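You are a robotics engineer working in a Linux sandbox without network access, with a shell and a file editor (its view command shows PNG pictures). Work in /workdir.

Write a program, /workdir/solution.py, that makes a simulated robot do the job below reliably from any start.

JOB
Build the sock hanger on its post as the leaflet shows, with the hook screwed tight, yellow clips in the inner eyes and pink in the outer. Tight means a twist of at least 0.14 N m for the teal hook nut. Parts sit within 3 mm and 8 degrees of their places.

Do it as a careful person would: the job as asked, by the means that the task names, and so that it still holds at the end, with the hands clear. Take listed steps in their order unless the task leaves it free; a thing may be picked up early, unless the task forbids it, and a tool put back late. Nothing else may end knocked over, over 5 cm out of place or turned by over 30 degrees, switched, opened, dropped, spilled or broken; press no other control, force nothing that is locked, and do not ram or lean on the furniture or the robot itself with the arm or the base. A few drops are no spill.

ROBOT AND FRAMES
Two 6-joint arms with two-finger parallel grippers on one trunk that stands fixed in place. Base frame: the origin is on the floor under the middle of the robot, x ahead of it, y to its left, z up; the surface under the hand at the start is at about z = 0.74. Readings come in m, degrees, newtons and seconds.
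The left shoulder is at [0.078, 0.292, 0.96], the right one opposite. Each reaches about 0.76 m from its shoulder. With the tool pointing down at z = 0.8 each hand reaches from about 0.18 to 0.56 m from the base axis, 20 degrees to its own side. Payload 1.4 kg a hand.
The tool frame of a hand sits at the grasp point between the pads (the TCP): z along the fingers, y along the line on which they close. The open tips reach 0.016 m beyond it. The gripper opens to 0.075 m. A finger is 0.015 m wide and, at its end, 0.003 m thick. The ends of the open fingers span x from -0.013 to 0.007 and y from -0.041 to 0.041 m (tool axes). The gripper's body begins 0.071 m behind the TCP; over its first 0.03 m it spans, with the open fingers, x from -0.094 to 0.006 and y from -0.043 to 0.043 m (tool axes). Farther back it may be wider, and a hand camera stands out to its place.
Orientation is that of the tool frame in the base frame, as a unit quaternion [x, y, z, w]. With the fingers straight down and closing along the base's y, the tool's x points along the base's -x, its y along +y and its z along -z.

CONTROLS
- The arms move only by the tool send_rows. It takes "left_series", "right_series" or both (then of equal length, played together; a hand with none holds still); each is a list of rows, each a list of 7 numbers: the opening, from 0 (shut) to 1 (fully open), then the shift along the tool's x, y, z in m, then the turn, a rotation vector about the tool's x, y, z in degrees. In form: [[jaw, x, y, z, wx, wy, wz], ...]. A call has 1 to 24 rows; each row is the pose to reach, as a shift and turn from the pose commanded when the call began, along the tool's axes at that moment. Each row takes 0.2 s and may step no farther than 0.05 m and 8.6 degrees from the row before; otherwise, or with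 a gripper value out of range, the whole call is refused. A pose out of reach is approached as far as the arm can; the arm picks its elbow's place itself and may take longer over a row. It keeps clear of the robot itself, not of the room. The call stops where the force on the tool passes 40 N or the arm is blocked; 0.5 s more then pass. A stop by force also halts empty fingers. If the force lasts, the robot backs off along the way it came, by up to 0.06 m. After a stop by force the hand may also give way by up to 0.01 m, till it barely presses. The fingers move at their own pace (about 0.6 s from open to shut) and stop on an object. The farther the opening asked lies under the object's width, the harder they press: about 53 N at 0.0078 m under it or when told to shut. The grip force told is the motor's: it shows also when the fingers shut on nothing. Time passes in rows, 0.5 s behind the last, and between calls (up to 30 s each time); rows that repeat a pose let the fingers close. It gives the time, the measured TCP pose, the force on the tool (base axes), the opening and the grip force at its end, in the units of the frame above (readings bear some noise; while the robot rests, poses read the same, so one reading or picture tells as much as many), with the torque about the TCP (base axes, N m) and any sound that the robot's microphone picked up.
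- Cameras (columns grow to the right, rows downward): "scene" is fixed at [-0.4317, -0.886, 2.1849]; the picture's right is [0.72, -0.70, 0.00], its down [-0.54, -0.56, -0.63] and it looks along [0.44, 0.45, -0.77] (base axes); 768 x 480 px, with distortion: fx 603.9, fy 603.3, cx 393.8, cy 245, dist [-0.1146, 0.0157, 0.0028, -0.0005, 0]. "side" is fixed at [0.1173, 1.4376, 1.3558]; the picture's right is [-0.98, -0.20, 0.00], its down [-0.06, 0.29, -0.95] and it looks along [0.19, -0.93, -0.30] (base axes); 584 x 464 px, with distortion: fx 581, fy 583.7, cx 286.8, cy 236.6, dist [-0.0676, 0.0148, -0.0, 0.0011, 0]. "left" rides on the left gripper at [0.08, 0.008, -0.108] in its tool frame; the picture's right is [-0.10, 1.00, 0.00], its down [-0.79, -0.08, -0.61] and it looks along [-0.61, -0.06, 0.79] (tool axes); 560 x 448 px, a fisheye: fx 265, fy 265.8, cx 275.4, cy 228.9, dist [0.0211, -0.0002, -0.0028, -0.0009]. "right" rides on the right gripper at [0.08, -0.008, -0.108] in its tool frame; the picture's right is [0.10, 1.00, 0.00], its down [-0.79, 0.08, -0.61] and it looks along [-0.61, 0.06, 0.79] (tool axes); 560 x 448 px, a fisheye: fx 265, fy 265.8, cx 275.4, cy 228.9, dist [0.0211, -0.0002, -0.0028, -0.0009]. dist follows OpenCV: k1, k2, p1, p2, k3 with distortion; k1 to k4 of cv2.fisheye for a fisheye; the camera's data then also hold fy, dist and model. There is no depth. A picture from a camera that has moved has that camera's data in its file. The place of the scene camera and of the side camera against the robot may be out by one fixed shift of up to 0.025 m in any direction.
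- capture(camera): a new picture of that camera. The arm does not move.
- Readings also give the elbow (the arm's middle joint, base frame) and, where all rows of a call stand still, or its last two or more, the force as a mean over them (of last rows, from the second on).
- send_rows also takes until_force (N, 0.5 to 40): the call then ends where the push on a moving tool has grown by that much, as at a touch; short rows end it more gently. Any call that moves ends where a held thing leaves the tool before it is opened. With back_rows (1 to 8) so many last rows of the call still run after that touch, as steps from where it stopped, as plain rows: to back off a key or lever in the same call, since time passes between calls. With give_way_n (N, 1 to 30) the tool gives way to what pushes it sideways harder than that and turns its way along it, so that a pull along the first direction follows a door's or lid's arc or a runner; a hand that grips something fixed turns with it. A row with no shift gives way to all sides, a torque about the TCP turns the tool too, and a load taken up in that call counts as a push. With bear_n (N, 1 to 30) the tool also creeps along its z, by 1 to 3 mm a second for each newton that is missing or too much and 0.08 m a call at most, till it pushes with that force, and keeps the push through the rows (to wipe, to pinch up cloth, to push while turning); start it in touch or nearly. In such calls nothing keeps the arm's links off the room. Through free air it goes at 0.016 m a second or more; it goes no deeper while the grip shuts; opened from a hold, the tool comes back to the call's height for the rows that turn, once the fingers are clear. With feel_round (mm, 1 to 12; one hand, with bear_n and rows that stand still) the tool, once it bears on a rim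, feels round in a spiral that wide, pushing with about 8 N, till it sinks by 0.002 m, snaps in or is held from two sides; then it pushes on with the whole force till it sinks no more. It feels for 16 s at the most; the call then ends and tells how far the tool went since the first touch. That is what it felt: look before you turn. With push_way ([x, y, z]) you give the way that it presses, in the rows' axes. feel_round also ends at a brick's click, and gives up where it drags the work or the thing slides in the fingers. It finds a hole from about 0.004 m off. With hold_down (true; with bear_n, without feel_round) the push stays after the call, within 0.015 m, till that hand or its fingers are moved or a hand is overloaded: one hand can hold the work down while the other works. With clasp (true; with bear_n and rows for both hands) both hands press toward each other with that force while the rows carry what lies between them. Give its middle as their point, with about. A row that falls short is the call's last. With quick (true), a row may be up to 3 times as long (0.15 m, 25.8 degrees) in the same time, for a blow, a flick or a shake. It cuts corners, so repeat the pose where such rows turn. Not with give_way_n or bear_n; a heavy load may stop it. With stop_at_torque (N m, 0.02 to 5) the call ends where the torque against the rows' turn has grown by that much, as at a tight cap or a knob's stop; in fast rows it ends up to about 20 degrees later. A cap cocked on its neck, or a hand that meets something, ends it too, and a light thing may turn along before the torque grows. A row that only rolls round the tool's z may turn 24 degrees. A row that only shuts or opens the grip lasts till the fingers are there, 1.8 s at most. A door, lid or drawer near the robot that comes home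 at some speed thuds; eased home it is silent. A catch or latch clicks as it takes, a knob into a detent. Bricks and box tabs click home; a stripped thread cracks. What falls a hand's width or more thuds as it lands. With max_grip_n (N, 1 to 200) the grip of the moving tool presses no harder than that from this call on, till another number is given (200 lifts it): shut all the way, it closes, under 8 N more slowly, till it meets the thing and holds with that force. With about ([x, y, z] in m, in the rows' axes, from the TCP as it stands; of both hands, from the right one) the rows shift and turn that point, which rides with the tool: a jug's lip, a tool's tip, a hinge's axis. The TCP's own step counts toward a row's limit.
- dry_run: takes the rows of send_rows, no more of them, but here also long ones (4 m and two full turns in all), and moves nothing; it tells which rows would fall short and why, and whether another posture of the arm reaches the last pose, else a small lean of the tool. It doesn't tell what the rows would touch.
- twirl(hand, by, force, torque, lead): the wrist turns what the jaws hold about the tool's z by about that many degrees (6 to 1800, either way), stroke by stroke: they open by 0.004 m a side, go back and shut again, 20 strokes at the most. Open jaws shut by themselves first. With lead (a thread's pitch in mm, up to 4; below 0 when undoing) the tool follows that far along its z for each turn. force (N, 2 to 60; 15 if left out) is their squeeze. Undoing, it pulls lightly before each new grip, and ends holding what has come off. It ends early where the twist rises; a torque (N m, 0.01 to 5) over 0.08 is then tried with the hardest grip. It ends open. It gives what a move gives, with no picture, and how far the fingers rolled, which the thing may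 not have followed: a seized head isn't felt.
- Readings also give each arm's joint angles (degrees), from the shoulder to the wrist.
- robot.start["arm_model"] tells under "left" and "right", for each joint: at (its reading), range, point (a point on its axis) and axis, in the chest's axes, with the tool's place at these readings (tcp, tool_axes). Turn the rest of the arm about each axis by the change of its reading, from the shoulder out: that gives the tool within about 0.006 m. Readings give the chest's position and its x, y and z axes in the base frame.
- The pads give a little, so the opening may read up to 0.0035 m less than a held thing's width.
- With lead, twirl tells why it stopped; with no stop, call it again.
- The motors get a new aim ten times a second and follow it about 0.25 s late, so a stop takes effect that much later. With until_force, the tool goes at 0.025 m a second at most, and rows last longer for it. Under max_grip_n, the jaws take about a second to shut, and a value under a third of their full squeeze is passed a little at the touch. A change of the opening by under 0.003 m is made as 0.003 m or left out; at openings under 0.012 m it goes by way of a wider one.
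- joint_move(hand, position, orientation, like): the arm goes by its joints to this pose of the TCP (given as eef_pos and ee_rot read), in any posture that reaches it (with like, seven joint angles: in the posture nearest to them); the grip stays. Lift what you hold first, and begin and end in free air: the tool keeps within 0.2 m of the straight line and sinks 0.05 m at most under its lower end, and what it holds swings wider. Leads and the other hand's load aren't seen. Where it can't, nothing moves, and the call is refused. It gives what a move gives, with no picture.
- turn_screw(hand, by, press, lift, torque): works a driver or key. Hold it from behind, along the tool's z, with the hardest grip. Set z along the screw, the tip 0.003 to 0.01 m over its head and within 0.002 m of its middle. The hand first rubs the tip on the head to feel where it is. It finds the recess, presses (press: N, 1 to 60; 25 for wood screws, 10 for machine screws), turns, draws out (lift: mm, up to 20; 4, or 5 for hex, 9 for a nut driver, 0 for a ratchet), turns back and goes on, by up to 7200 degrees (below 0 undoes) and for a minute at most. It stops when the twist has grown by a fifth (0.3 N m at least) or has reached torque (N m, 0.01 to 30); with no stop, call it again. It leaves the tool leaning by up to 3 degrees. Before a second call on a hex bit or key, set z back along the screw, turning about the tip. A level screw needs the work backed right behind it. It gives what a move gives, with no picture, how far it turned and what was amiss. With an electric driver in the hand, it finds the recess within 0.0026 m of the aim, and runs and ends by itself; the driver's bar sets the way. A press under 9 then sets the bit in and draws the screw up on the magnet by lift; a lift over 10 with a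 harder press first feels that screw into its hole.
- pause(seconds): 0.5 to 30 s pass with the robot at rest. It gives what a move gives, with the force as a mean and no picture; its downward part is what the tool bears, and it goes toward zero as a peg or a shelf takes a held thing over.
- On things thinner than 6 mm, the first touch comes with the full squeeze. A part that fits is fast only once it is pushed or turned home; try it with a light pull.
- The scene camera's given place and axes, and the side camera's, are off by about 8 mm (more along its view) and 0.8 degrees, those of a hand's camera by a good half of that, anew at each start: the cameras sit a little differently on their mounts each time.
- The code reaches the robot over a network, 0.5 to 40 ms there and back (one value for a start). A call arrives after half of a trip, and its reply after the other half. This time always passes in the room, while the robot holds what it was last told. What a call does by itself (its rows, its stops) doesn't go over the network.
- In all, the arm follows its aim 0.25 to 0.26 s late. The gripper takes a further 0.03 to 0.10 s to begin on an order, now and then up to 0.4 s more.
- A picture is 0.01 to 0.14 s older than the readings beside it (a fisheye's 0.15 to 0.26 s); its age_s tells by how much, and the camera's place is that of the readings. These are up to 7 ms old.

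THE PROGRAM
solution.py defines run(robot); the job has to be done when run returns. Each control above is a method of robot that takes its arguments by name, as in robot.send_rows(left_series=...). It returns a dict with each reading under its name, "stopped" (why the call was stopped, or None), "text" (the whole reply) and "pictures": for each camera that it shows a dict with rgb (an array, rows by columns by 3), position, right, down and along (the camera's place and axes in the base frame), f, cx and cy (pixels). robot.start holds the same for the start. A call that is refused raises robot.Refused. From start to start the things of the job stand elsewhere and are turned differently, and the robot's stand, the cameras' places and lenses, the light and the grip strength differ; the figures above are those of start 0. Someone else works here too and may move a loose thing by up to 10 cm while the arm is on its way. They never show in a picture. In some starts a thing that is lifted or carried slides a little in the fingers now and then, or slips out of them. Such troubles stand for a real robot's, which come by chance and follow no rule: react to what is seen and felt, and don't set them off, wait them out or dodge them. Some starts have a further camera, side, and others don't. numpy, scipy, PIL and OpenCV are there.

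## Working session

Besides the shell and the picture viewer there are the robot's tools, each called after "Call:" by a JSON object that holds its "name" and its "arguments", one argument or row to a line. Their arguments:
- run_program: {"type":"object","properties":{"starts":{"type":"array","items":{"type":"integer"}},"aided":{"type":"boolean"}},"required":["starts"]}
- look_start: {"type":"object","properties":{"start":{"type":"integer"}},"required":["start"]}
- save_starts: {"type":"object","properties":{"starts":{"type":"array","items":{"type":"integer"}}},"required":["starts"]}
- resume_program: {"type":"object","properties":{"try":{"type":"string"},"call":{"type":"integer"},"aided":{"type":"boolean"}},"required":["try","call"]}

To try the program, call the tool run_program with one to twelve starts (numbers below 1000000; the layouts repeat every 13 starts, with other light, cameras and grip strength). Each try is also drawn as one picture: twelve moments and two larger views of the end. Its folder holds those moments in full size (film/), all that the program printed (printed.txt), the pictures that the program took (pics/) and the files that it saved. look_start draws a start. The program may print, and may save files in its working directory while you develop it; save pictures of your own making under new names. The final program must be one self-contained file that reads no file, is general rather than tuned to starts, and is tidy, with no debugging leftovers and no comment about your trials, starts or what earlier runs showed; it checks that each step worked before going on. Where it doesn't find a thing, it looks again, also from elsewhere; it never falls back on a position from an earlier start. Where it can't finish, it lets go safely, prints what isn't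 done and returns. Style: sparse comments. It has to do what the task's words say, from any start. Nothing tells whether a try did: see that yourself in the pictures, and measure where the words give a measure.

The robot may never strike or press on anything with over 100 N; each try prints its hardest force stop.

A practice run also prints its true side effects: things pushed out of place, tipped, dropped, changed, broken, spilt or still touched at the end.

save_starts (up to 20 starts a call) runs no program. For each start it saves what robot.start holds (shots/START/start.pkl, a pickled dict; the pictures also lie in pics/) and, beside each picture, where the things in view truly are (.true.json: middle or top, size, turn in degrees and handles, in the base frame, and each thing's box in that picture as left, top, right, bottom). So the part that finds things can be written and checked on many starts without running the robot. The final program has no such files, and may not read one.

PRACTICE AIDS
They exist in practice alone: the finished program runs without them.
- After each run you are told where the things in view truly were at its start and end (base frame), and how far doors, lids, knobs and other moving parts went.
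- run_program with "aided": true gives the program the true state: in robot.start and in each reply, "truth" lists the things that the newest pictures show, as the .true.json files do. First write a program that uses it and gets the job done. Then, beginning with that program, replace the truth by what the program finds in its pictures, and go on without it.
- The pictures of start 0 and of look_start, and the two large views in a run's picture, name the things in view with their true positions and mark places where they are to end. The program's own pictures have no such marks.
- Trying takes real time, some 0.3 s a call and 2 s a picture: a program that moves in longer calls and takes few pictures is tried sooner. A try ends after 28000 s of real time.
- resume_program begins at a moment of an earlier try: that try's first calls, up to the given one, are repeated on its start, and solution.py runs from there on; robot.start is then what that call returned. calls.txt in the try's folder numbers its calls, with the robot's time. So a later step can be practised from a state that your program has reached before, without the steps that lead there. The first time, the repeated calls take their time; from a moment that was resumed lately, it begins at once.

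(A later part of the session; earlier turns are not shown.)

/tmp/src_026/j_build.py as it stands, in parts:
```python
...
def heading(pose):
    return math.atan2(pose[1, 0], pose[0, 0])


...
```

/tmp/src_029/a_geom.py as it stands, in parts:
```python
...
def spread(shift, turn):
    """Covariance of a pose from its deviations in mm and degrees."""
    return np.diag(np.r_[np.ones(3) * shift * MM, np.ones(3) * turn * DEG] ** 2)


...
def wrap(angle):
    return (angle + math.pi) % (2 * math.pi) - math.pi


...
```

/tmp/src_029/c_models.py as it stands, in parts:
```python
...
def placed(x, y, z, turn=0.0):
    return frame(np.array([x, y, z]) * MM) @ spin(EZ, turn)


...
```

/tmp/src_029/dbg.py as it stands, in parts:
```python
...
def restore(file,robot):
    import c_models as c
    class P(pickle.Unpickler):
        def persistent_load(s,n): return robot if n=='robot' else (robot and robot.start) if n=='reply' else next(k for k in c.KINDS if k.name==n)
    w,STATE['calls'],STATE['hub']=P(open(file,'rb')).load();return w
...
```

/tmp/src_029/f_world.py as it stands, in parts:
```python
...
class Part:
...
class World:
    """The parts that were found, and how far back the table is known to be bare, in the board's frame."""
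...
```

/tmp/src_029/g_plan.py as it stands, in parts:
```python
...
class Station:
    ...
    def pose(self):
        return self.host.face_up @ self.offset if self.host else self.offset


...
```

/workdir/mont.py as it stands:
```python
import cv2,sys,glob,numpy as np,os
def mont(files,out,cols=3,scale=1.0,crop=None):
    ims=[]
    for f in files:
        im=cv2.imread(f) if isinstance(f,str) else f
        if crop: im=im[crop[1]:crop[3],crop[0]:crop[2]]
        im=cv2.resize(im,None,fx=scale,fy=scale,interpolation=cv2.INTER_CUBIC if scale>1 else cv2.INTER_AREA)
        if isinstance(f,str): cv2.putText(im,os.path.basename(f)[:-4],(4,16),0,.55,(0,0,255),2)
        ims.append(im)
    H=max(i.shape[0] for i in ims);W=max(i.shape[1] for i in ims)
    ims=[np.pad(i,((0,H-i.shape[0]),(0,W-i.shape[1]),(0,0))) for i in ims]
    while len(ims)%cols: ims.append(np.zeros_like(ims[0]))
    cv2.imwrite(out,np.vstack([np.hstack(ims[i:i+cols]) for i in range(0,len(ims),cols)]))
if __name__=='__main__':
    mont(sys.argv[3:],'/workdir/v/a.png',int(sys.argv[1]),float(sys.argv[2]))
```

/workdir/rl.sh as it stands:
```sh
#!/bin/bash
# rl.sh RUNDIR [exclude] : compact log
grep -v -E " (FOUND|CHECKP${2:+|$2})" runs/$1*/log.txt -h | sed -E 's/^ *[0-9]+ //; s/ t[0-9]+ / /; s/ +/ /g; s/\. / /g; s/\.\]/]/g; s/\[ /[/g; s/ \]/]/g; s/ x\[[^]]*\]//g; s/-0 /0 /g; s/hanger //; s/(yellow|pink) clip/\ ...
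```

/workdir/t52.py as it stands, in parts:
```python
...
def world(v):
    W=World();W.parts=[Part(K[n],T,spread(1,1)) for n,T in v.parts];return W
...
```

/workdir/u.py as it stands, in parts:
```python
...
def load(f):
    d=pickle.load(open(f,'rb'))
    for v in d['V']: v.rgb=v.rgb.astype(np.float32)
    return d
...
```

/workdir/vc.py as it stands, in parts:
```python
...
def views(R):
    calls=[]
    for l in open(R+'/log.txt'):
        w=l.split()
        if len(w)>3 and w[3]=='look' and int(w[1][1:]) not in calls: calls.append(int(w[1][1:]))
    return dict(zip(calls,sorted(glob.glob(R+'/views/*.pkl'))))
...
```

```bash
cd /workdir; cat u.py; cat vc.py; ./rl.sh 030_start169 | sed -n '/c333 /,/c380 /p' | cut -c1-140; grep -h "hanger hub" runs/030_start169/replies.txt | head -3
```

```text
import sys; sys.path.insert(0,'/workdir/src')
from f_world import *
import pickle,glob,time
from mont import mont
np.set_printoptions(precision=2,suppress=True,linewidth=170)
U=np.r_[[MM]*3,[DEG]*3]
def load(f):
    d=pickle.load(open(f,'rb'))
    for v in d['V']: v.rgb=v.rgb.astype(np.float32)
    return d
def show(T): return '%s z%s x%s'%((T[:3,3]/MM).round(1),T[:3,2].round(2),T[:3,0].round(2))
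def overlay(v,items,idx=None,scale=2,around=None,size=120):
    sc=Scene(items+gripper_items(v.tool,v.width));o=Outline(v,sc,range(len(items)) if idx is None else idx,3,3000)
    im=cv2.resize(np.uint8(v.rgb[...,::-1]),None,fx=scale,fy=scale,interpolation=cv2.INTER_CUBIC)
    for p in o.pixels: cv2.circle(im,tuple(int(round(x)) for x in (p+.5)*scale-.5),0 if scale<4 else 1,(0,0,255),-1)
    if around is not None:
        c=(v.project(around)*scale).astype(int);s=size*scale//2;im=np.pad(im,((s,s),(s,s),(0,0)))
        c=np.clip(c,0,[im.shape[1]-2*s,im.shape[0]-2*s]);im=im[c[1]:c[1]+2*s,c[0]:c[0]+2*s]
    return im
"""vc.py RUNDIR scale mode call... : views by call number; mode: p plain, f full, t/w/y/k masks"""
from u import *
from f_world import *
def views(R):
    calls=[]
    for l in open(R+'/log.txt'):
        w=l.split()
        if len(w)>3 and w[3]=='look' and int(w[1][1:]) not in calls: calls.append(int(w[1][1:]))
    return dict(zip(calls,sorted(glob.glob(R+'/views/*.pkl'))))
def load(R,c):
    V=views(R);k=max(x for x in V if x<=c);v=pickle.load(open(V[k],'rb'));v.rgb=v.rgb.astype(np.float32);return v
if __name__=='__main__':
    R=glob.glob('/workdir/runs/%s*'%sys.argv[1])[0];sc=float(sys.argv[2]);mode=sys.argv[3];ims=[]
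    for c in sys.argv[4:]:
        v=load(R,int(c));im=v.rgb.astype(np.uint8)
        for m,col in (('t',TEAL),('w',WHITE),('y',YELLOW),('k',PINK)):
            if m in mode:
                cs,_=cv2.findContours(np.uint8(v.mask(col)),cv2.RETR_LIST,cv2.CHAIN_APPROX_NONE);im=np.ascontiguousarray(im);cv2.drawContours(im,cs,-1,(255,0,0),1)
        im=im[:,:,::-1] if 'f' in mode else im[40:340,110:450,::-1]
        im=cv2.resize(np.ascontiguousarray(im),None,fx=sc,fy=sc,interpolation=cv2.INTER_CUBIC);cv2.putText(im,c,(5,20),0,.6,(0,255,255),2);ims.append(im)
    mont(ims,'/workdir/v/a.png',min(len(ims),int(1420/ims[0].shape[1])),1)
c333 twist -55 [1 -1 40] 0.35 2.9
c336 look r 0.94 271 span 9 [0.2 -1.5 -0.2 0 0.1 0.1]
c336 cf hook nut 1.00 69 abs 0.00 [0.4 -0.4 0.5 0.2 0 2.5]
c336 TRUTH [0 0 875] yaw 129 tilt 0 m-t [0.4 -0.5 -1]
c340 look r 0.87 156 span 9 [1 -0.8 0 0 -0.2 0.2]
c345 look r 0.93 297 span 9 [-0.3 0.5 0 0.1 0 0.1]
c345 cf arm 0.93 162 abs 0.00 [0.6 0.9 0.1 -1.1 0.9 -2.4]
c345 TRUTH [-53 59 822] yaw 133 tilt 0 m-t [-1.2 0.3 -0]
c345 cf arm 0.99 202 abs 0.00 [-0.2 -1 -0.5 0.3 -0.6 -1.5]
c345 TRUTH [55 -58 822] yaw -46 tilt 0 m-t [0.5 -0.1 0]
c345 cf arm 0.94 222 abs 0.00 [-1.1 0.5 -0.5 0.6 0.7 -1.4]
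c345 TRUTH [-58 -55 822] yaw -136 tilt 0 m-t [-0.4 -0.4 0]
c345 cf arm 0.86 189 abs 0.00 [1.1 -0.4 -0.4 -0.1 -0.3 -1.7]
c345 TRUTH [58 54 822] yaw 43 tilt 0 m-t [1 1 0]
c345 STEP yellow [14.9 -366.9 817.4] z[0 0.01 1] right at [14 -369 838] tilt 0 head -103 c6.6 [-54.4 -51.7 827] z[0.01 -0.01 1]
c350 look r 0.99 108 span 9 [0.2 0.4 -0.6 0.1 -0.1 0.1]
c350 cf yellow 1.00 32 abs 0.00 [1 0.1 -0.5 0 0.1 9.2]
c352 look r 0.97 105 span 9 [0 -0.6 0.4 0 -0.1 -0]
c352 cf yellow 1.00 37 abs 0.00 [-0.1 0.5 1.1 0.2 0.1 24.6]
c354 grip 19.9 of 21.2 miss [0.8 -2.2 1.5]
c356 look r 0.97 159 span 9 [-0.1 -0.4 -0.2 0 0 -0]
c356 cf yellow 0.91 39 abs 0.00 [0 -0.4 -0.2 -0.2 -0.4 -42.8]
c356 TRUTH [14 -367 866] yaw -91 tilt 1 m-t [0.5 0.3 0]
c360 look r 0.96 268 span 9 [-0.3 0.7 -0.5 0 0.1 0.1]
c360 cf yellow 0.97 62 abs 0.00 [-0.1 0.2 -0.1 -0.5 1.1 -37.6]
c360 TRUTH [-55 -51 876] yaw 102 tilt 1 m-t [-0.3 -0.7 0]
c362 look r 0.96 260 span 9 [0.2 0.6 0.3 0 -0.1 -0]
c362 cf yellow 0.96 45 abs 0.00 [-0.1 0.4 -0.3 0.1 0.9 -36.5]
c362 TRUTH [-54 -51 867] yaw 103 tilt 0 m-t [0.2 0.4 0.2]
c362 cf arm 0.98 118 abs 0.00 [0.1 0.3 0 0.7 0.6 0.1]
c362 line 60 [1.2 -0.1 0.6] [-0.8 -0.7] 
c364 look r 0.95 258 span 9 [-0.1 -0.3 -0.3 -0.1 0.1 0]
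c364 cf yellow 0.97 35 abs 0.00 [0.1 0.4 -0.6 0.3 1.9 -45.4]
c364 TRUTH [-55 -52 852] yaw 103 tilt 1 m-t [0.1 0.5 -0.4]
c364 cf arm 0.98 107 abs 0.00 [-0.1 0.2 0 0.5 0.1 -0]
c364 line 46 [-0.2 -0.6 -1] [0.1 -0.1] 
c366 look r 0.97 233 span 9 [0 0.7 -0.4 0 0.1 0]
c366 cf yellow 0.82 28 abs 0.00 [0.1 -0.1 0.2 1.4 0 4.9]
c366 cf yellow 0.74 26 abs 0.00 [0.1 -0.1 4.9 -0.4 0.2 0.4]
c366 TRUTH [-55 -52 816] yaw 102 tilt 1 m-t [0.3 0.2 0.8]
c366 cf arm 0.97 86 abs 0.00 [-0.1 0.1 -0.2 0.3 -0.1 -0.1]
c366 line 10 [-0.3 -1.1 0.2] [0.2 -0.8] 
c369 look r 0.96 237 span 9 [-0.1 -0.2 -0.2 0 0.1 -0]
c369 cf yellow 0.88 28 abs 0.00 [0.2 0 0.1 1 -0.1 -1.6]
c369 TRUTH [-56 -52 815] yaw 103 tilt 2 m-t [1.1 0.3 0.7]
c369 cf arm 0.99 93 abs 0.00 [-0.1 0.1 -0.1 0.1 -0.2 -0.1]
c369 line 10 [-0.3 -0.9 -0.9] [-0.8 0.1] 
c372 look r 0.95 226 span 9 [0 -0.1 0 0 0 0]
c372 cf yellow 0.91 31 abs 0.00 [0.2 0.1 0 1.1 -0.1 4.7]
c372 TRUTH [-55 -51 816] yaw 102 tilt 2 m-t [0.3 0.5 -0]
c372 cf arm 1.00 95 abs 0.00 [0 0 -0.2 0.2 0 -0.2]
c372 line 10 [0 0.1 -0.6] [-0.5 0.4] 
c374 look r 0.97 219 span 9 [0.2 0.7 0.1 0 0 0]
c374 cf yellow 0.66 31 abs 0.00 [-0.1 0.1 0 1.1 0.6 6.8]
c374 cf yellow 0.66 25 abs 0.00 [-0.1 0.5 4.1 -0.6 0.9 3.3]
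c374 TRUTH [-55 -51 804] yaw 102 tilt 2 m-t [0.3 0.4 -0]
c374 seat [0.2 0 -0.1 -0.3 0.8 0] [1.7 0.2 2.1]
c375 BOARD MOVED [0 0 -2] 0.0
c376 BOARD MOVED [0 0 2] 0.0
c377 look r 0.95 244 span 9 [0.2 0.6 0 0.1 -0.1 0.1]
c377 cf yellow 0.98 53 abs 0.00 [1.1 -0.6 0.9 -1.8 0.6 -38.1]
c377 TRUTH [-53 -51 804] yaw 103 tilt 0 m-t [-0.3 -0.8 1]
c377 STEP yellow [14.8 -259 817.3] z[0 0 1] right at [14 -261 838] tilt 0 head -120 c6.6 [51.7 -54.3 827] z[0 -0.01 1]
c381 look r 0.98 202 span 9 [0 -0.4 -0.5 0.1 0 0.2]
c381 cf yellow 1.00 31 abs 0.00 [0.9 0.2 -0.7 -0.3 -0.2 -19.4]
c383 look r 0.96 190 span 9 [-0.5 -0.2 0 0.1 0 -0.2]
c383 cf yellow 1.00 32 abs 0.00 [0 -0.1 -0.3 0 0.1 8.5]
c385 grip 19.9 of 21.2 miss [-0.3 -1 -0.9]
c387 look r 1.00 246 span 9 [0.4 -0.2 -0.2 0 0 0]
c387 cf yellow 0.93 52 abs 0.00 [-0.2 -0.2 0.4 1 0 9.3]
c387 TRUTH [14 -259 865] yaw -90 tilt 0 m-t [1.4 0.6 -0.1]
c390 look r 0.88 161 span 9 [-0.2 -1 0.1 0 0 0.1]
c390 cf yellow 0.98 54 abs 0.00 [0.1 -0.1 1.1 0.4 0.2 12.6]
c390 TRUTH [56 -57 877] yaw -67 tilt 1 m-t [-0.2 0.9 0.1]
c392 look r 0.92 152 span 9 [0.3 -0.3 -0.1 0.1 0 0]
c392 cf yellow 0.91 51 abs 0.04 [0 0.8 1.5 6.7 0 8.2]
c392 cf yellow 0.89 49 abs 0.04 [0.1 1.5 7 9 -0.1 8.1]
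c392 cf yellow 0.87 47 abs 0.04 [0 0.4 1 7.2 -0.2 8.6]
c392 TRUTH [51 -56 863] yaw -67 tilt 1 m-t [0.3 4.2 1.4]
c392 cf arm 0.98 105 abs 0.00 [0.3 0.1 -0.3 -0.9 0.8 0.3]
c392 line 60 [-0.3 6.4 -1.9] [7 -0.6] 
c395 look r 0.89 256 span 9 [0.9 0 0.2 -0.1 -0.1 0]
c395 cf yellow 0.91 53 abs 0.00 [0.1 -0.1 0.2 -1 2.5 5.1]
c395 TRUTH [60 -54 876] yaw 24 tilt 6 m-t [-0.7 0.6 -0.6]
c397 look r 0.90 309 span 9 [-0.1 0.1 0.1 0 0 -0]
c397 cf yellow 0.95 55 abs 0.00 [0.6 -0.1 0.2 -0.6 0.5 9.8]
c397 TRUTH [53 -55 868] yaw 24 tilt 1 m-t [0.2 0.6 -0.3]
c397 cf arm 0.97 114 abs 0.00 [0.1 0.1 -0.3 0.7 -0.6 0]
c397 line 60 [1.9 -1.2 1.1] [-0.4 -1.3] 
c400 look r 0.87 309 span 9 [0.1 -0.8 -0.4 0 0 -0.1]
c400 cf yellow 0.87 47 abs 0.00 [0.4 0 0.3 0 0.2 16.3]
c400 TRUTH [51 -53 865] yaw 24 tilt 1 m-t [0.5 0.2 0]
c400 cf arm 0.99 117 abs 0.00 [0.2 0.1 -0.3 0.3 -0.5 0]
c400 line 60 [-1.2 0.4 -1.5] [0 0.6] 
c402 look r 0.90 307 span 9 [-0.2 0 0 0 0 0]
c402 cf yellow 0.84 42 abs 0.00 [0.2 -0.2 0.6 -0.5 0.7 7.8]
c402 cf yellow 0.88 44 abs 0.00 [-0.8 -0.3 6.2 -0.3 3.5 6.4]
c402 TRUTH [53 -54 853] yaw 24 tilt 1 m-t [-0.3 0.1 -0.3]
c402 cf arm 0.96 108 abs 0.00 [0.2 -0.1 -0.5 0.3 -0.2 -0]
c402 line 46 [0.3 -1.1 0.1] [-0.9 0.2] 
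c404 look r 0.89 273 span 9 [0.4 0.6 0.4 0 0 0.1]
c404 cf yellow 0.97 36 abs 0.00 [0 0 0.9 -0.3 0 9.2]
c404 TRUTH [53 -53 817] yaw 24 tilt 2 m-t [-0.1 0 0.4]
c404 cf arm 0.93 76 abs 0.00 [0.2 -0.1 -0.4 0.2 -0.4 0.2]
c404 line 10 [0.4 0 0.9] [0.1 -0.1] 
c406 look r 0.93 258 span 9 [-0.1 -0.1 0 0.1 0.1 0]
c406 cf yellow 0.90 44 abs 0.01 [0.2 0 0.6 -0.4 0.1 9.1]
c406 TRUTH [53 -54 804] yaw 24 tilt 2 m-t [-0.2 0.6 0]
c406 seat [0.3 -0.4 0 0 -0.1 0.2] [-0.3 -0.7 1.5]
c409 look r 0.89 295 span 9 [0.7 0.1 -0.1 0 -0.1 0]
c409 cf yellow 1.00 52 abs 0.00 [-0.1 -0.6 0.4 -1.6 0.1 10.7]
c409 TRUTH [52 -54 804] yaw 24 tilt 0 m-t [0.3 -0.2 0.4]
c409 STEP yellow [-95.3 -204.8 817.2] z[0 0 1] right at [-94 -204 838] tilt 0 head 30 c6.6 [-50.4 55.5 827] z[0.03 0.03 1]
c411 look r 0.96 386 span 9 [0.7 1.7 -0.6 0 0 0]
c411 cf yellow 1.00 43 abs 0.00 [0.4 -0.3 -0.2 0.2 -0.2 7.4]
c413 look r 0.99 369 span 9 [0.1 0.1 -0.2 0 0.1 -0]
c413 cf yellow 1.00 48 abs 0.00 [0 0.2 -0.1 0 -0.1 0.6]
c415 grip 19.9 of 21.2 miss [-0.3 -1.3 0.1]
c417 look r 0.92 425 span 9 [0.8 1 -0.3 0 -0.1 0.2]
c417 cf yellow 0.95 55 abs 0.00 [0.6 0.5 -0.2 0.3 -0.2 -1.3]
c417 TRUTH [-94 -205 867] yaw -90 tilt 1 m-t [0.4 -0.4 -0.8]
c420 look r 0.93 304 span 9 [-1.9 0.1 -0.2 0 0.2 0.1]
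c420 cf yellow 1.00 55 abs 0.00 [-0.3 0.2 0.5 -0.5 -0.2 -9.5]
c420 TRUTH [-53 53 876] yaw 14 tilt 3 m-t [-0.2 -1.1 0.5]
c422 look r 0.93 286 span 9 [0.4 -0.2 0 -0.1 0 -0]
c422 cf yellow 0.91 50 abs 0.00 [-0.5 0.3 0.4 1.9 2.4 61]
c422 TRUTH [-51 55 867] yaw 15 tilt 3 m-t [0 0.3 -0.1]
c422 cf arm 0.96 44 abs 0.00 [0 -0.4 -0.5 0.2 0.3 0.2]
c422 line 60 [0.2 0.9 0.4] [-0.3 0.1] 
c424 look r 0.93 266 span 9 [-0.2 0.1 0.1 0 0 -0.1]
c424 cf yellow 0.94 48 abs 0.00 [-0.2 0.1 0.7 -1.1 -0.9 -12.1]
c424 TRUTH [-52 55 853] yaw 15 tilt 2 m-t [0.7 -0.3 0.2]
c424 cf arm 1.00 53 abs 0.00 [-0.1 0.1 -0.4 0.1 0.2 -0]
c424 line 46 [0.6 0.1 0.7] [-0.7 -1.2] 
c426 look r 0.79 176 span 9 [-0.2 -0.2 -0.1 -0.1 0 0]
c426 cf yellow 0.88 23 abs 0.00 [0.4 -0.2 1.4 -1.7 -1.7 -13.8]
c426 TRUTH [-52 54 816] yaw 15 tilt 3 m-t [1.6 -1.3 0.9]
c426 cf arm 0.93 68 abs 0.00 [-0.4 -0.1 -0.3 0.1 -0.4 0.1]
c426 line 10 [0.9 -1 0.4] [-0.4 -0.4] 
c429 look r 0.78 175 span 9 [-0.1 -0.2 0 0 -0.1 0]
c429 cf yellow 0.96 27 abs 0.01 [0.4 -0.2 1.5 -1.2 -1.9 3]
c429 TRUTH [-52 56 817] yaw 15 tilt 3 m-t [1.5 -1.4 1.2]
c429 cf arm 0.89 66 abs 0.00 [-0.5 0.1 -0.4 0.2 -0.2 0.1]
c429 line 10 [1 0.8 1.6] [0 -0.7] 
c432 look r 0.78 176 span 9 [-0.3 0 -0.1 0 0 -0]
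c432 cf yellow 0.92 24 abs 0.00 [0.4 -0.4 1.5 -2.3 -1.6 -8]
c432 TRUTH [-52 55 816] yaw 15 tilt 4 m-t [0.7 -1.5 0.5]
c432 cf arm 0.87 61 abs 0.00 [-0.3 -0.1 -0.6 0.3 -0.1 0.1]
c432 line 10 [0.7 0.2 -0] [-0.7 0.6] 
c434 look r 0.77 163 span 9 [-0.8 0.2 -0.2 -0.1 0 0.1]
c434 cf yellow 0.93 27 abs 0.01 [0.4 -0.4 1.8 -1.2 -0.9 -3.7]
c434 TRUTH [-52 55 804] yaw 16 tilt 3 m-t [0.4 -1.4 0.9]
c434 seat [0.4 -0.1 0.9 0.7 0.4 0.3] [0.8 0.5 2.3]
c437 look r 0.81 195 span 9 [0.1 0.8 0.2 0.2 -0.1 -0.1]
c437 cf yellow 1.00 34 abs 0.00 [0.3 -0.1 1.1 0.4 -0.3 10.7]
c437 TRUTH [-51 55 804] yaw 16 tilt 0 m-t [-0.4 -1.6 1.2]
c437 STEP yellow [-95.3 -312.9 817.1] z[0 0.01 1] right at [-95 -315 838] tilt 1 head -95 c6.7 [55 51.4 827.1] z[-0.01 0.03 1]
c441 look r 0.98 182 span 9 [0 -0.5 -1 0 0 -0]
c441 cf yellow 0.97 32 abs 0.00 [0.9 -0.1 0.2 -0.1 -0.3 -13.8]
c443 look r 0.99 176 span 9 [-0.4 -0.3 0 0 0.1 -0]
c443 cf yellow 0.91 32 abs 0.00 [0.1 -0.1 -0.2 0.1 -0.1 -1.9]
c445 grip 19.9 of 21.2 miss [0 -2.2 0.2]
c447 look r 0.99 212 span 9 [0.2 -0.3 -0.5 -0.1 0 -0.1]
c447 cf yellow 0.95 59 abs 0.00 [0 -0.7 0.1 0.4 0 23.2]
c447 TRUTH [-97 -312 864] yaw -89 tilt 0 m-t [1.2 -0.1 0.4]
c450 look r 0.92 201 span 9 [-0.6 -1.1 0 0 0 0.2]
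c450 cf yellow 0.98 61 abs 0.00 [0.1 -0.5 0.6 0 0.8 24.7]
c450 TRUTH [54 49 874] yaw -80 tilt 2 m-t [-0.5 0.4 0.9]
c452 look r 0.93 209 span 9 [-0.1 -0.1 0.3 0 0 0]
c452 cf yellow 0.98 59 abs 0.00 [0 -0.4 0.7 -0.2 0.6 23.9]
c452 TRUTH [55 51 867] yaw -80 tilt 1 m-t [0 -0.1 1.3]
c452 cf arm 0.93 105 abs 0.00 [-0.9 0.1 -0.3 -0.7 -0.3 0.6]
c452 line 60 [0.7 0.1 1.6] [0.7 0.5] 
c454 look r 0.89 187 span 9 [-0.4 0 -0.2 0 0 -0]
c454 cf yellow 0.93 50 abs 0.00 [0 -0.4 0.5 0.2 1.1 23]
c454 TRUTH [53 51 848] yaw -79 tilt 2 m-t [-0.3 0.6 1.7]
c454 cf arm 0.97 107 abs 0.00 [-0.1 0 -0.1 -0.1 0 -0.1]
c454 line 46 [-1.4 0.5 -3] [0.6 0.5] 
c456 look r 0.94 204 span 9 [0.4 -0.8 0.2 0 0 0]
c456 cf yellow 1.00 32 abs 0.00 [-0.1 0 1 -0.3 1.2 20.3]
c456 TRUTH [55 51 814] yaw -79 tilt 3 m-t [-1.1 0.7 1]
c456 cf arm 0.99 90 abs 0.00 [0.1 -0.1 0 -0.1 0.1 -0.3]
c456 line 10 [-0.2 0.8 -1.6] [-0.3 0.2] 
c458 look r 0.95 203 span 9 [0.1 -0.7 0.2 0 0 -0]
c458 cf yellow 1.00 58 abs 0.00 [0 -0.2 0.8 -0.4 1 23.9]
c458 TRUTH [54 51 805] yaw -80 tilt 2 m-t [-0.2 0.8 0.7]
c458 seat [-0.5 0.7 1.6 0.1 -0.4 -0.1] [-0.2 -0.2 1.8]
c461 look r 0.94 202 span 9 [-0.2 -0.3 0.2 0 0 0.1]
c461 cf yellow 1.00 54 abs 0.00 [-0.4 0.6 1.1 2 1.8 18.6]
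c461 TRUTH [54 52 804] yaw -79 tilt 0 m-t [-0.7 0.5 1.2]
c465 look r 0.94 406 span 9 [1.1 0.2 0 0.1 -0.1 -0.1]
c468 look r 0.93 331 span 9 [-0.4 0.2 0.1 -0.1 0.1 -0.1]
c468 cf yellow 0.94 88 abs 0.00 [-0.4 0.6 -1 1 -1.4 -19.6]
c468 TRUTH [-51 55 804] yaw 15 tilt 0 m-t [-0.3 -0.5 0.1]
c468 cf yellow 0.98 109 abs 0.00 [0.4 -0.4 -1.3 0.4 -0.3 0.6]
c468 TRUTH [54 52 804] yaw -79 tilt 0 m-t [-0.2 0.2 -0]
c468 cf yellow 0.94 92 abs 0.00 [0.2 0 -0.6 -0.3 0.3 4]
c468 TRUTH [52 -54 804] yaw 24 tilt 0 m-t [0.4 -0.3 0]
c468 cf yellow 0.95 104 abs 0.00 [0 -0.1 -1.1 -0.9 -0.4 1]
c468 TRUTH [-53 -52 804] yaw 103 tilt 0 m-t [-0.1 -0.3 0]
c468 STEP pink [-95.5 -366.7 817.6] z[0 0 1] right at [-94 -366 838] tilt 0 head 21 c6.6 [94.6 -96 826.5] z[-0.01 -0.03 1]
c472 look r 0.96 404 span 9 [0.9 1.6 -0.5 0 0 -0.1]
c472 cf pink 1.00 47 abs 0.00 [0.8 -0.7 -0.1 0.2 -0.3 -0.4]
c474 look r 0.96 371 span 9 [0.4 0.3 0.2 0 0 -0]
c474 cf pink 0.98 46 abs 0.00 [0.1 0 -0.4 0 0.3 -4.9]
c476 grip 20.2 of 21.2 miss [-0.6 -1.2 -0.7]
c478 look r 0.92 494 span 9 [0.7 0.8 -0.5 -0.1 0 -0.1]
c478 cf pink 0.94 49 abs 0.00 [0.3 0.2 0.1 0.5 -0.1 5.7]
c478 TRUTH [-97 -366 865] yaw -89 tilt 1 m-t [1 -0.7 -0.2]
c482 look r 0.97 234 span 9 [-0.9 -1 0 0 0.1 0.1]
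c482 cf pink 0.95 55 abs 0.00 [0.2 0 0.9 -0.1 -0.7 5.9]
c482 TRUTH [92 -100 878] yaw 145 tilt 2 m-t [0.3 1 1.2]
c484 look r 0.95 235 span 9 [0.2 -0.3 -0.1 0 0 -0]
c484 cf pink 0.95 53 abs 0.00 [0.2 0 0.9 -0.1 -0.7 5.3]
c484 TRUTH [94 -96 866] yaw 145 tilt 2 m-t [0.8 0.9 0.9]
c484 cf arm 0.96 75 abs 0.00 [0.2 0 -0.6 -0.5 0.4 -0.1]
c484 line 60 [0.1 0.7 0.9] [0.7 -0.5] 
c486 look r 0.95 221 span 9 [-0.1 -0.3 0 0 0 -0]
c486 cf pink 0.92 44 abs 0.00 [0.3 0.2 1.2 1.3 -0.4 8.6]
c486 TRUTH [94 -96 850] yaw 145 tilt 2 m-t [0.4 1.5 1.5]
c486 cf arm 0.96 68 abs 0.00 [0 -0.1 -0.5 -0.3 0.5 -0]
c486 line 46 [-0.5 1.6 -0.6] [1.8 -0.1] 
c488 look r 0.95 201 span 9 [-0.5 -0.1 0.1 0.1 0 -0]
c488 cf pink 0.95 36 abs 0.00 [0.2 0.1 1.3 0 -0.2 1.3]
c488 TRUTH [95 -96 817] yaw 145 tilt 1 m-t [0.4 1 1]
c488 cf arm 0.99 67 abs 0.00 [-0.1 -0.3 -0.5 -0.2 0.5 -0.1]
c488 line 10 [0.6 0.7 2] [-0.7 -0.8] 
c491 look r 0.95 201 span 9 [0.2 -0.8 -0.2 0 0 -0]
c491 cf pink 0.91 32 abs 0.00 [0.3 0 1.1 0.1 -0.2 3.3]
c491 TRUTH [94 -97 816] yaw 145 tilt 0 m-t [0.2 1.5 1]
c491 cf arm 1.00 67 abs 0.00 [-0.1 -0.1 -0.5 -0.2 0.4 -0.1]
c491 line 10 [-0.3 0.1 1.1] [0.3 -0.3] 
c493 look r 0.95 194 span 9 [-0.3 0.2 0 0 0 0]
c493 cf pink 0.98 48 abs 0.00 [0.3 0.3 1.3 0 -0.2 1.5]
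c493 TRUTH [94 -97 804] yaw 145 tilt 1 m-t [0.6 1.6 0.9]
c493 seat [0.1 0.3 1.5 0 -0.1 -0.2] [-1.5 -0.5 2.4]
c496 look r 0.94 193 span 9 [0.5 0 -0.1 0 -0.1 -0]
c496 cf pink 1.00 48 abs 0.00 [0.1 0.2 1.5 -0.7 -0.7 0.8]
c496 TRUTH [94 -97 804] yaw 145 tilt 0 m-t [0.8 1.3 0.9]
c496 STEP pink [14.8 -313 817.2] z[0 0 1] right at [15 -315 838] tilt 0 head -85 c6.6 [-92.4 97.9 826.7] z[0.02 0.03 1]
c498 look r 0.98 149 span 9 [0.3 0.1 -0.2 0 0 -0]
c498 cf pink 1.00 29 abs 0.00 [0.8 0.6 -0.2 0.1 -0.2 12.5]
c500 look r 0.96 154 span 9 [-0.5 0.3 0.2 0 0.1 0]
c500 cf pink 1.00 35 abs 0.00 [0 0.2 0.7 0.1 0.1 16.4]
c502 grip 19.9 of 21.2 miss [-0.8 0.4 -0.5]
c504 look r 0.94 151 span 9 [0.6 -0.1 -0.4 0 -0.1 0.1]
c504 cf pink 0.98 58 abs 0.00 [0.2 -0.8 1.7 0.1 -0.6 -11.1]
c504 TRUTH [14 -313 866] yaw -90 tilt 0 m-t [1.5 0.6 0.1]
c508 look r 0.90 296 span 9 [-1.1 -0.1 -0.1 0 0.1 -0.1]
c508 cf pink 0.90 38 abs 0.00 [-1 0.6 0.8 0.1 1.1 -15.4]
c508 TRUTH [-94 98 876] yaw 139 tilt 2 m-t [-0.9 -0.1 0.2]
c510 look r 0.92 304 span 9 [0 -0.1 -0.1 0 0 0]
c510 cf pink 0.91 52 abs 0.00 [-1 0.6 0.8 -1 0 -13.2]
c510 TRUTH [-92 97 865] yaw 139 tilt 2 m-t [-1.3 -0.7 -0.4]
c510 cf arm 0.98 80 abs 0.01 [-0.1 0.1 -0.3 -0.1 0.2 0.3]
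c510 line 60 [0.5 -1.3 -1.6] [-1.2 -0.6] 
c512 look r 0.89 266 span 9 [-0.3 0 -0.1 0 0 0]
c512 cf pink 0.96 53 abs 0.00 [-0.9 0.5 1 -1.3 -0.4 -11.9]
c512 TRUTH [-92 98 853] yaw 140 tilt 1 m-t [-1 -0.9 -0.4]
c512 cf arm 0.96 79 abs 0.00 [-0.2 0 -0.3 -0.2 0 0.1]
c512 line 46 [0.8 0.5 0.5] [0.2 -0.6] 
c514 look r 0.87 233 span 9 [0.1 0.2 -0.2 0 0 0]
c514 cf pink 0.78 25 abs 0.03 [-0.1 0.3 1.9 -0.3 -1.4 19.2]
c514 cf pink 0.84 26 abs 0.01 [0.6 -0.1 7.8 -3.6 -1.2 -30.2]
c514 TRUTH [-93 98 817] yaw 140 tilt 2 m-t [0.6 -0.9 0.7]
c514 cf arm 0.99 76 abs 0.00 [0 0.4 -0.5 -0.1 0 0.2]
c514 line 10 [0.8 0.2 1.7] [0.5 -1.9] 
c516 look r 0.88 236 span 9 [0 0.2 0.1 0 0 0]
c516 cf pink 0.88 37 abs 0.00 [-0.2 0.2 1.8 -1.6 -0.3 -0.1]
c516 cf pink 0.90 38 abs 0.00 [0.8 0 7.5 -2.8 -2 1.1]
c516 TRUTH [-93 98 806] yaw 140 tilt 4 m-t [-0.3 -1.3 -0.2]
c516 seat [1 0.4 2.2 -0.9 1.4 0] [-1.6 -1.3 1.1]
c519 look r 0.90 267 span 9 [-0.1 0.7 0 0.1 0 -0]
c519 cf pink 0.92 45 abs 0.00 [1.1 0.2 1.3 1.3 -1.2 20.2]
c519 TRUTH [-92 99 804] yaw 140 tilt 0 m-t [0.2 -1.7 0.8]
c519 STEP pink [-95.3 -258.8 817] z[0 0 1] right at [-94 -260 837] tilt 0 head -33 c6.7 [-97.8 -92.8 825.9] z[0.01 -0.04 1]
c523 look r 0.93 286 span 9 [1 0.6 -0.6 0 0.1 -0]
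c523 cf pink 1.00 48 abs 0.00 [0.5 -0.3 0.1 -0.4 0 -0.8]
c525 look r 0.96 279 span 9 [-0.1 -0.1 0 0 0 -0.1]
c525 cf pink 0.94 49 abs 0.00 [-0.1 0 0.1 0 -0.2 -1.8]
c527 grip 19.9 of 21.2 miss [0.8 -0.5 -0.1]
c529 look r 0.89 311 span 9 [0.6 -0.1 -0.4 0 0 -0.1]
c529 cf pink 0.98 56 abs 0.00 [0.5 -0.1 0.1 0 -0.1 4.1]
c529 TRUTH [-97 -259 865] yaw -90 tilt 0 m-t [1 0.1 -1.2]
c533 look r 0.95 237 span 9 [-0.3 0.8 -0.4 0 0.1 -0]
c533 cf pink 0.96 53 abs 0.00 [-0.2 0.2 0.6 0.2 -0.3 3.6]
c533 TRUTH [-101 -92 875] yaw 30 tilt 2 m-t [0 -0.6 -0.5]
c535 look r 0.95 245 span 9 [0.1 0.1 0 0 0 -0]
c535 cf pink 0.93 54 abs 0.00 [-0.1 0.1 0.8 0.1 -0.3 3.1]
c535 TRUTH [-99 -91 865] yaw 30 tilt 3 m-t [0.5 -0.4 -0.2]
c535 cf arm 0.95 81 abs 0.00 [0.4 0.1 -0.2 0 0 0.6]
c535 line 60 [-1.5 1.2 -0.6] [-0.1 -0] 
c537 look r 0.96 240 span 9 [-0.2 0.3 0.1 0 0 0]
c537 cf pink 0.93 51 abs 0.00 [0 0.1 0.7 0.6 -0.3 6.6]
c537 TRUTH [-97 -93 852] yaw 30 tilt 2 m-t [-0.3 0.3 0.1]
c537 cf arm 0.97 76 abs 0.00 [0 0.3 -0.2 0.1 0 -0.1]
c537 line 46 [-0.4 -0.3 0.7] [0.1 0.2] 
c539 look r 0.98 217 span 9 [-0.1 0.2 -0.3 0 0 -0]
c539 cf pink 1.00 33 abs 0.00 [-0.1 -0.2 1.1 0.2 -0.4 4.8]
c539 TRUTH [-97 -93 816] yaw 30 tilt 2 m-t [0 -0.4 -0.2]
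c539 cf arm 1.00 54 abs 0.00 [0.2 0.1 0 0.1 -0.1 -0.1]
c539 line 10 [0 -1.2 0.5] [-0.5 0] 
c542 look r 0.98 218 span 9 [0.1 -0.1 -0.1 0 0 -0]
c542 cf pink 0.94 34 abs 0.00 [0 -0.3 1.2 0.4 -0.3 -0.3]
c542 TRUTH [-97 -92 817] yaw 30 tilt 2 m-t [0.4 -0.4 -0.4]
c542 cf arm 0.98 57 abs 0.00 [0.1 0.1 0 0.1 -0.1 -0.2]
c542 line 10 [0.5 -0.6 1.4] [-0.1 -0.1] 
c544 look r 0.99 213 span 9 [-0.1 0 0.1 0 0 -0]
c544 cf pink 0.98 49 abs 0.00 [-0.1 -0.4 1.4 0.3 -0.4 6.3]
c544 TRUTH [-98 -92 804] yaw 30 tilt 2 m-t [0.7 -0.7 0.6]
c544 seat [-0.2 -0.8 1.9 -0.4 0 0.1] [0.3 -1.5 1.4]
c547 look r 0.98 238 span 9 [0.2 0.9 -0.2 0.1 -0.1 0.1]
c547 cf pink 1.00 55 abs 0.00 [0.1 -1.2 2.6 -2 -0.6 1.3]
c547 TRUTH [-97 -93 804] yaw 30 tilt 0 m-t [0.2 -0.8 1.4]
c547 STEP pink [15 -204.9 817] z[0.01 0 1] right at [14 -205 838] tilt 20 head -3 c7.4 [97 93.6 826] z[-0.02 0.05 1]
c549 look r 0.95 300 span 9 [1.4 0 -0.2 -0.1 -0.1 -0]
c549 cf pink 1.00 64 abs 0.00 [0 0.1 0.3 0 -0.4 4]
c551 look r 0.93 268 span 9 [-0.1 -0.5 -0.1 -0.1 0 -0.1]
c551 cf pink 1.00 55 abs 0.00 [0.4 0.1 -0.8 0 -0.4 -1.4]
c553 grip 20.2 of 21.2 miss [0.9 -0.1 0.9]
c555 look r 0.93 308 span 9 [-0.1 -0.2 -0.3 0 0 -0]
c555 cf pink 1.00 59 abs 0.00 [0.5 0.1 0 -0.1 0.4 1.3]
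c555 TRUTH [13 -205 865] yaw -90 tilt 0 m-t [0.7 0.3 0.1]
c558 look r 0.87 159 span 9 [0.1 -0.1 0.2 0 0 -0]
c558 cf pink 1.00 58 abs 0.00 [0.8 0.5 -0.3 0.1 -0.1 2.3]
c558 TRUTH [99 92 879] yaw -66 tilt 2 m-t [0.5 0.7 -0.5]
c560 look r 0.85 159 span 9 [0.4 0.1 0.2 0 0 -0.1]
c560 cf pink 0.98 61 abs 0.00 [0.7 0.4 -0.4 0 0.2 3]
c560 TRUTH [98 92 867] yaw -66 tilt 3 m-t [0.4 1.4 -0.8]
c560 cf arm 0.89 71 abs 0.00 [0.1 0 0 -0.1 -0.1 -0.1]
c560 line 60 [0.5 1 0.6] [0 0.1] 
c562 look r 0.88 167 span 9 [-0.6 0.9 -0.1 0 0 0.2]
c562 cf pink 0.93 50 abs 0.00 [0.8 0.4 -0.3 0.2 -1.3 -1.9]
c562 TRUTH [98 92 849] yaw -66 tilt 3 m-t [0.1 1 0.2]
c562 cf arm 0.96 78 abs 0.01 [0.1 0.2 -0.1 0 0.1 -0.2]
c562 line 46 [0.4 0.8 -2.3] [0.1 -1.1] 
c564 look r 0.83 159 span 9 [0.8 -0.3 0 0 -0.1 -0.1]
c564 cf pink 0.95 39 abs 0.00 [-0.1 -0.1 0.3 -0.1 -0.3 0.2]
c564 TRUTH [97 92 816] yaw -66 tilt 3 m-t [-0.3 0 -0.2]
c564 cf arm 0.93 69 abs 0.00 [0 0.1 -0.4 0.2 0 -0]
c564 line 10 [-1.2 -0.3 0.3] [0.1 0.8] 
c567 look r 0.83 158 span 9 [0.2 0 0 0 0 -0]
c567 cf pink 0.97 39 abs 0.00 [-0.3 -0.1 0.4 -0.8 -0.7 -11.3]
c567 TRUTH [97 92 815] yaw -66 tilt 3 m-t [-0.4 -0.3 0.4]
c567 cf arm 0.92 69 abs 0.00 [0.2 0 -0.4 0.2 0 -0]
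c567 line 10 [-1.5 -0.2 -0.1] [-0.9 0.3] 
c570 look r 0.84 158 span 9 [0.2 -0.3 0.1 0 0 -0]
c570 cf pink 0.88 36 abs 0.01 [-0.2 -0.1 0.3 -1.1 1.4 6.5]
c570 TRUTH [100 92 817] yaw -67 tilt 2 m-t [-1.3 0.4 -0.4]
c570 cf arm 0.93 70 abs 0.00 [0.3 -0.1 -0.4 0.2 0.1 -0.1]
c570 line 10 [0.4 0.6 1.1] [-0.2 1] 
c572 look r 0.82 150 span 9 [0 0.2 0.2 0.1 0 -0]
c572 cf pink 1.00 43 abs 0.00 [-0.4 -0.1 0.3 -0.6 0.6 3.6]
c572 TRUTH [99 92 804] yaw -67 tilt 2 m-t [-0.5 0.1 -0.6]
c572 seat [0 0.1 0.4 0.4 -0.4 0.1] [3.2 1.7 0.7]
c575 look r 0.89 204 span 9 [-0.5 -0.4 -0.3 -0.1 0 0.1]
c575 cf pink 1.00 51 abs 0.00 [0.4 -0.1 0.5 2.4 0.6 -1.3]
c575 TRUTH [99 92 804] yaw -66 tilt 0 m-t [-0.9 0.5 0]
c580 look r 0.94 215 span 9 [-0.7 -0.4 0.1 -0.1 0 -0.1]
c583 look r 0.93 355 span 9 [0.3 -0.9 0.2 0.1 0 0]
c583 cf pink 1.00 113 abs 0.00 [-0.7 1 -1.2 -0.7 0 1.2]
c583 TRUTH [-97 -93 804] yaw 29 tilt 0 m-t [-0.5 -0.1 0.1]
c583 cf pink 0.98 46 abs 0.00 [-1.3 -1.4 -0.6 1 -0.2 -2.8]
c583 TRUTH [94 -97 804] yaw 145 tilt 0 m-t [-0.4 0.2 0.3]
c583 cf pink 0.95 120 abs 0.00 [0.5 0.2 0.1 0.3 0.4 -11.7]
c583 TRUTH [99 92 804] yaw -66 tilt 0 m-t [-0.5 0.7 0.1]
c583 cf pink 1.00 24 abs 0.02 [0.6 0.1 0.4 0 0.7 5.3]
c583 TRUTH [-91 99 804] yaw 140 tilt 0 m-t [-0.5 -1.6 1.2]
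c585 look r 0.91 398 span 9 [0.8 -0.3 0.6 -0.1 -0.1 0.1]
c588 look r 0.89 291 span 9 [-0.5 0.3 0.1 0 0 0]
c588 cf arm 0.76 79 abs 0.00 [0.6 0.6 -0.3 2.2 -1.5 -0.8]
c588 TRUTH [-54 59 822] yaw 133 tilt 0 m-t [-0.3 0 0.3]
c588 cf arm 0.95 93 abs 0.00 [0.2 -0.6 -0.2 1.1 -2.6 -0.6]
c588 TRUTH [55 -58 822] yaw -46 tilt 0 m-t [0.7 -0.1 0.8]
c588 cf arm 0.95 120 abs 0.00 [-0.7 -0.3 -1.4 -1.5 0.8 0.1]
c588 TRUTH [-58 -55 822] yaw -136 tilt 0 m-t [0 -0.3 0.2]
c588 cf arm 0.98 119 abs 0.00 [0.7 -0.3 -1.2 0.8 -0.7 0.2]
c588 TRUTH [58 54 822] yaw 43 tilt 0 m-t [0.9 1.1 0]
c588 cf clamp disc 0.91 139 abs 0.00 [-0.1 0.3 -0.1 0.9 -0.6 1.7]
c588 TRUTH [0 0 831] yaw -89 tilt 0 m-t [0.2 0 -0]
c588 cf hook nut 1.00 152 abs 0.00 [-0.2 0.3 0.7 -0.2 0.1 -0.1]
c588 TRUTH [0 0 875] yaw 130 tilt 0 m-t [0.2 0 -0.3]
c588 cf yellow 0.88 69 abs 0.00 [0.8 0.4 0.2 -0.5 0 10.8]
c588 TRUTH [-51 55 804] yaw 15 tilt 0 m-t [0.6 -0.3 0.3]
c588 cf yellow 0.95 111 abs 0.00 [0.7 -0.6 -0.1 0.3 0.2 -0.6]
c588 TRUTH [54 51 804] yaw -80 tilt 0 m-t [0.4 0.7 0]
c588 cf yellow 0.99 71 abs 0.00 [-0.5 -0.3 0.1 0.3 0.8 1.3]
c588 TRUTH [52 -55 804] yaw 24 tilt 0 m-t [-0.4 0.6 0.1]
c588 cf yellow 0.96 105 abs 0.00 [-0.6 0.8 0 0.1 0.4 -0.9]
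c588 TRUTH [-54 -51 804] yaw 102 tilt 0 m-t [0.1 -0.5 0]
c588 cf pink 0.98 117 abs 0.00 [0.2 0 0.1 0.2 0.2 -7.7]
c588 TRUTH [-97 -93 804] yaw 29 tilt 0 m-t [-0.4 0 0.2]
c588 cf pink 0.97 39 abs 0.01 [0.3 -0.1 -0.2 -0.5 -1.3 -15]
c588 TRUTH [94 -97 804] yaw 145 tilt 0 m-t [0.4 -0.1 0]
c588 cf pink 1.00 119 abs 0.00 [0.2 0.1 -0.1 -0.1 0 1.9]
c588 TRUTH [99 92 804] yaw -66 tilt 0 m-t [-0.3 0.8 -0]
c588 cf pink 0.90 43 abs 0.10 [-0.5 0.9 -0.8 0.3 1.1 5.8]
c588 TRUTH [-91 99 804] yaw 140 tilt 0 m-t [-1.4 -0.5 0.4]
c591 look r 0.92 300 span 9 [-0.2 -0.6 0.3 0 0 0.1]
c595 look r 0.92 228 span 9 [-0.9 0.9 -0.1 0 0 -0]
c595 cf arm 0.90 65 abs 0.00 [0 0.5 -0.1 2.2 -1.7 0.2]
c595 TRUTH [-54 59 822] yaw 133 tilt 0 m-t [-0.6 0.2 0.7]
c595 cf arm 0.96 64 abs 0.00 [0.4 0 -0.5 1.7 -2 0.2]
c595 TRUTH [55 -58 822] yaw -46 tilt 0 m-t [1.1 -0.1 0.5]
c595 cf arm 0.94 118 abs 0.01 [-0.4 -0.1 0 0.6 0.5 0.1]
c595 TRUTH [-58 -55 822] yaw -136 tilt 0 m-t [-0.3 -0.5 0.2]
c595 cf arm 0.95 124 abs 0.00 [-0.1 -0.1 -0.2 1.2 0.7 0.1]
c595 TRUTH [58 54 822] yaw 43 tilt 0 m-t [0.7 1 0.1]
c595 cf clamp disc 0.87 111 abs 0.00 [-0.1 0 -0.1 -0.3 0.2 -2]
c595 TRUTH [0 0 831] yaw -89 tilt 0 m-t [0.1 0.1 -0]
c595 cf hook nut 0.99 114 abs 0.00 [0 -0.1 0 0 -0.1 0.1]
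c595 TRUTH [0 0 875] yaw 130 tilt 0 m-t [0.1 -0.1 -0.3]
c595 cf yellow 0.88 64 abs 0.00 [-0.1 -0.1 0.2 -0.4 -0.5 -3.8]
c595 TRUTH [-51 55 804] yaw 15 tilt 0 m-t [0.7 -0.5 0.5]
c595 cf yellow 0.97 116 abs 0.00 [-0.1 0 -0.2 0 -0.2 6.4]
c595 TRUTH [54 51 804] yaw -80 tilt 0 m-t [0.3 0.7 0]
c595 cf yellow 1.00 46 abs 0.00 [0.4 0 -0.1 -0.9 -1 -29.6]
c595 TRUTH [52 -55 804] yaw 24 tilt 0 m-t [0.3 0.2 0]
c595 cf yellow 0.95 88 abs 0.00 [-0.1 0 0.1 -0.2 -0.2 1]
c595 TRUTH [-54 -51 804] yaw 102 tilt 0 m-t [0.1 -0.6 0.1]
c595 cf pink 0.97 108 abs 0.00 [-0.1 0 0 -0.2 -0.2 5.7]
c595 TRUTH [-97 -93 804] yaw 29 tilt 0 m-t [-0.4 -0.1 0.2]
c595 cf pink 1.00 30 abs 0.00 [0.3 0.1 0.1 0.1 -1.2 -8.3]
c595 TRUTH [94 -97 804] yaw 145 tilt 0 m-t [1.2 -0.1 0.2]
c595 cf pink 0.96 108 abs 0.00 [-0.1 0.1 -0.1 0.5 0 13]
c595 TRUTH [99 92 804] yaw -66 tilt 0 m-t [-0.4 1.1 0]
c595 cf pink 0.82 9 abs 0.06 [0.1 0 -0.4 0.3 -0.5 -3.9]
c595 TRUTH [-91 99 804] yaw 140 tilt 0 m-t [-1 -0.4 0.1]
c597 PRINT The sock is built.
```

```bash
cd /workdir; cat > t74.py <<'EOF'
import sys; from vc import *
from j_build import *
for run,c0 in (('030_start169',336),('030_start179',319),('030_start180',463),('030_start181',383)):
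    R='/workdir/runs/'+run;V=views(R);out=[]
    last=restore(sorted(glob.glob(R+'/cp/*.pkl'),key=lambda f:int(f.split('/')[-1][:-4]))[-1],None)
    h0=heading(last.world.of(NUT)[0].pose)
    for c in V:
        if c<c0: continue
        v=load(R,c);W=World();W.parts=[Part(next(k for k in KINDS if k.name==n),p,None) for n,p in v.parts]
        nut=W.of(NUT)[0]
        if np.linalg.norm(v.pose[:2,3])>.25: continue
        f=W.fit(NUT,[v],placed(0,0,835,h0),spread((.5,.5,.7),(.4,.4,3)),nut,spans=(6,3,3))
        sd=math.sqrt(f.cover[5,5])/DEG
        if f.count>60: out.append((c,wrap(heading(f.pose)-h0)/DEG,sd))
    print(run,'h0 %.1f'%(h0/DEG),' '.join('%d:%.1f(%.1f)'%o for o in out if o[2]<1.2))
EOF
OMP_NUM_THREADS=1 python3 t74.py
```

```text
030_start169 h0 -50.4 336:0.0(0.4) 345:-0.1(0.3) 360:0.0(0.8) 362:-0.1(0.8) 390:0.6(0.4) 392:0.4(0.4) 395:0.4(0.4) 397:0.5(0.4) 400:0.6(0.4) 402:0.5(0.4) 404:0.4(0.3) 406:0.5(0.3) 409:0.4(0.4) 450:0.9(0.7) 452:1.3(0.9) 465:0.8(0.4) 468:0.9(0.3) 482:0.8(0.4) 484:0.9(0.3) 486:0.9(0.3) 488:1.2(0.5) 491:1.2(0.5) 493:0.9(0.7) 496:0.9(0.4) 555:0.2(0.9) 583:0.1(0.4) 585:-0.3(0.4) 588:0.3(0.3) 591:0.1(0.4)
030_start179 h0 158.4 319:0.0(0.3) 323:1.0(0.3) 326:0.9(0.6) 341:1.0(0.4) 343:1.2(0.4) 345:1.3(0.3) 347:1.3(0.3) 350:1.4(0.3) 353:1.5(0.3) 355:1.3(0.3) 358:1.6(0.3) 374:1.0(1.1) 402:2.1(0.6) 404:1.6(0.7) 407:1.8(0.7) 409:2.4(1.0) 433:1.8(0.3) 435:2.1(0.3) 438:2.2(0.2) 441:2.1(0.2) 443:2.2(0.2) 446:2.0(0.3) 454:2.6(0.7) 467:1.9(1.0) 469:1.6(1.2) 496:1.6(0.4) 498:1.5(0.4) 500:1.6(0.4) 524:1.9(0.4) 526:1.9(0.3) 529:1.9(0.4) 532:1.9(0.4) 534:1.9(0.3) 536:2.0(0.9) 541:1.7(0.9) 544:1.9(0.6) 584:1.9(0.4) 590:1.6(0.3) 598:1.6(0.4)
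030_start180 h0 -43.2 463:-0.0(0.6) 471:0.3(0.4) 486:0.4(0.5) 488:0.5(0.4) 490:0.3(0.4) 492:-0.0(0.5) 495:0.0(0.5) 497:0.1(0.8) 500:0.2(0.4) 547:0.4(0.4) 549:0.6(0.3) 552:0.6(0.4) 555:0.6(0.3) 557:0.4(0.3) 559:0.5(0.3) 562:0.5(0.3) 564:0.4(0.3) 567:0.4(0.3) 582:0.3(0.3) 584:0.3(0.3) 587:0.2(0.3) 589:0.2(0.2) 591:0.1(0.2) 594:-0.1(0.2) 597:-0.1(0.2) 599:0.1(0.3) 602:0.2(0.3) 607:0.3(0.4) 610:0.4(0.3) 649:0.9(0.7) 651:0.4(0.7) 654:0.3(0.7) 656:0.5(0.7) 663:-0.1(1.0) 673:0.1(0.5) 675:0.2(0.5) 678:0.1(0.5) 680:-0.4(0.6) 687:-0.2(0.6) 715:0.6(0.5) 718:0.4(0.3) 722:0.1(0.5) 724:-0.5(0.9) 728:0.2(0.5) 730:0.2(0.4) 732:-0.1(0.5) 735:0.1(0.5) 737:-0.0(0.5) 747:-0.0(0.6) 752:0.3(0.3) 759:0.4(0.4) 761:0.5(0.3) 764:0.4(0.4)
030_start181 h0 144.2 386:0.3(0.3) 405:0.8(0.6) 407:0.7(0.5) 410:0.7(0.5) 412:0.8(0.5) 422:0.4(0.6) 459:0.6(0.7) 461:0.8(0.7) 463:0.6(0.8) 473:0.4(1.0) 484:0.8(0.3) 486:0.8(0.2) 488:0.8(0.2) 490:0.8(0.2) 492:1.0(0.2) 495:0.5(0.3) 500:0.6(0.4) 504:0.6(0.3) 517:0.8(0.4) 519:0.8(0.4) 521:0.8(0.4) 523:0.9(0.4) 526:1.0(0.4) 528:0.6(1.0) 531:0.9(0.4) 661:1.1(0.5) 711:0.9(0.8) 745:1.4(0.4) 747:1.5(1.0) 749:1.3(0.3) 755:1.4(0.4)
```

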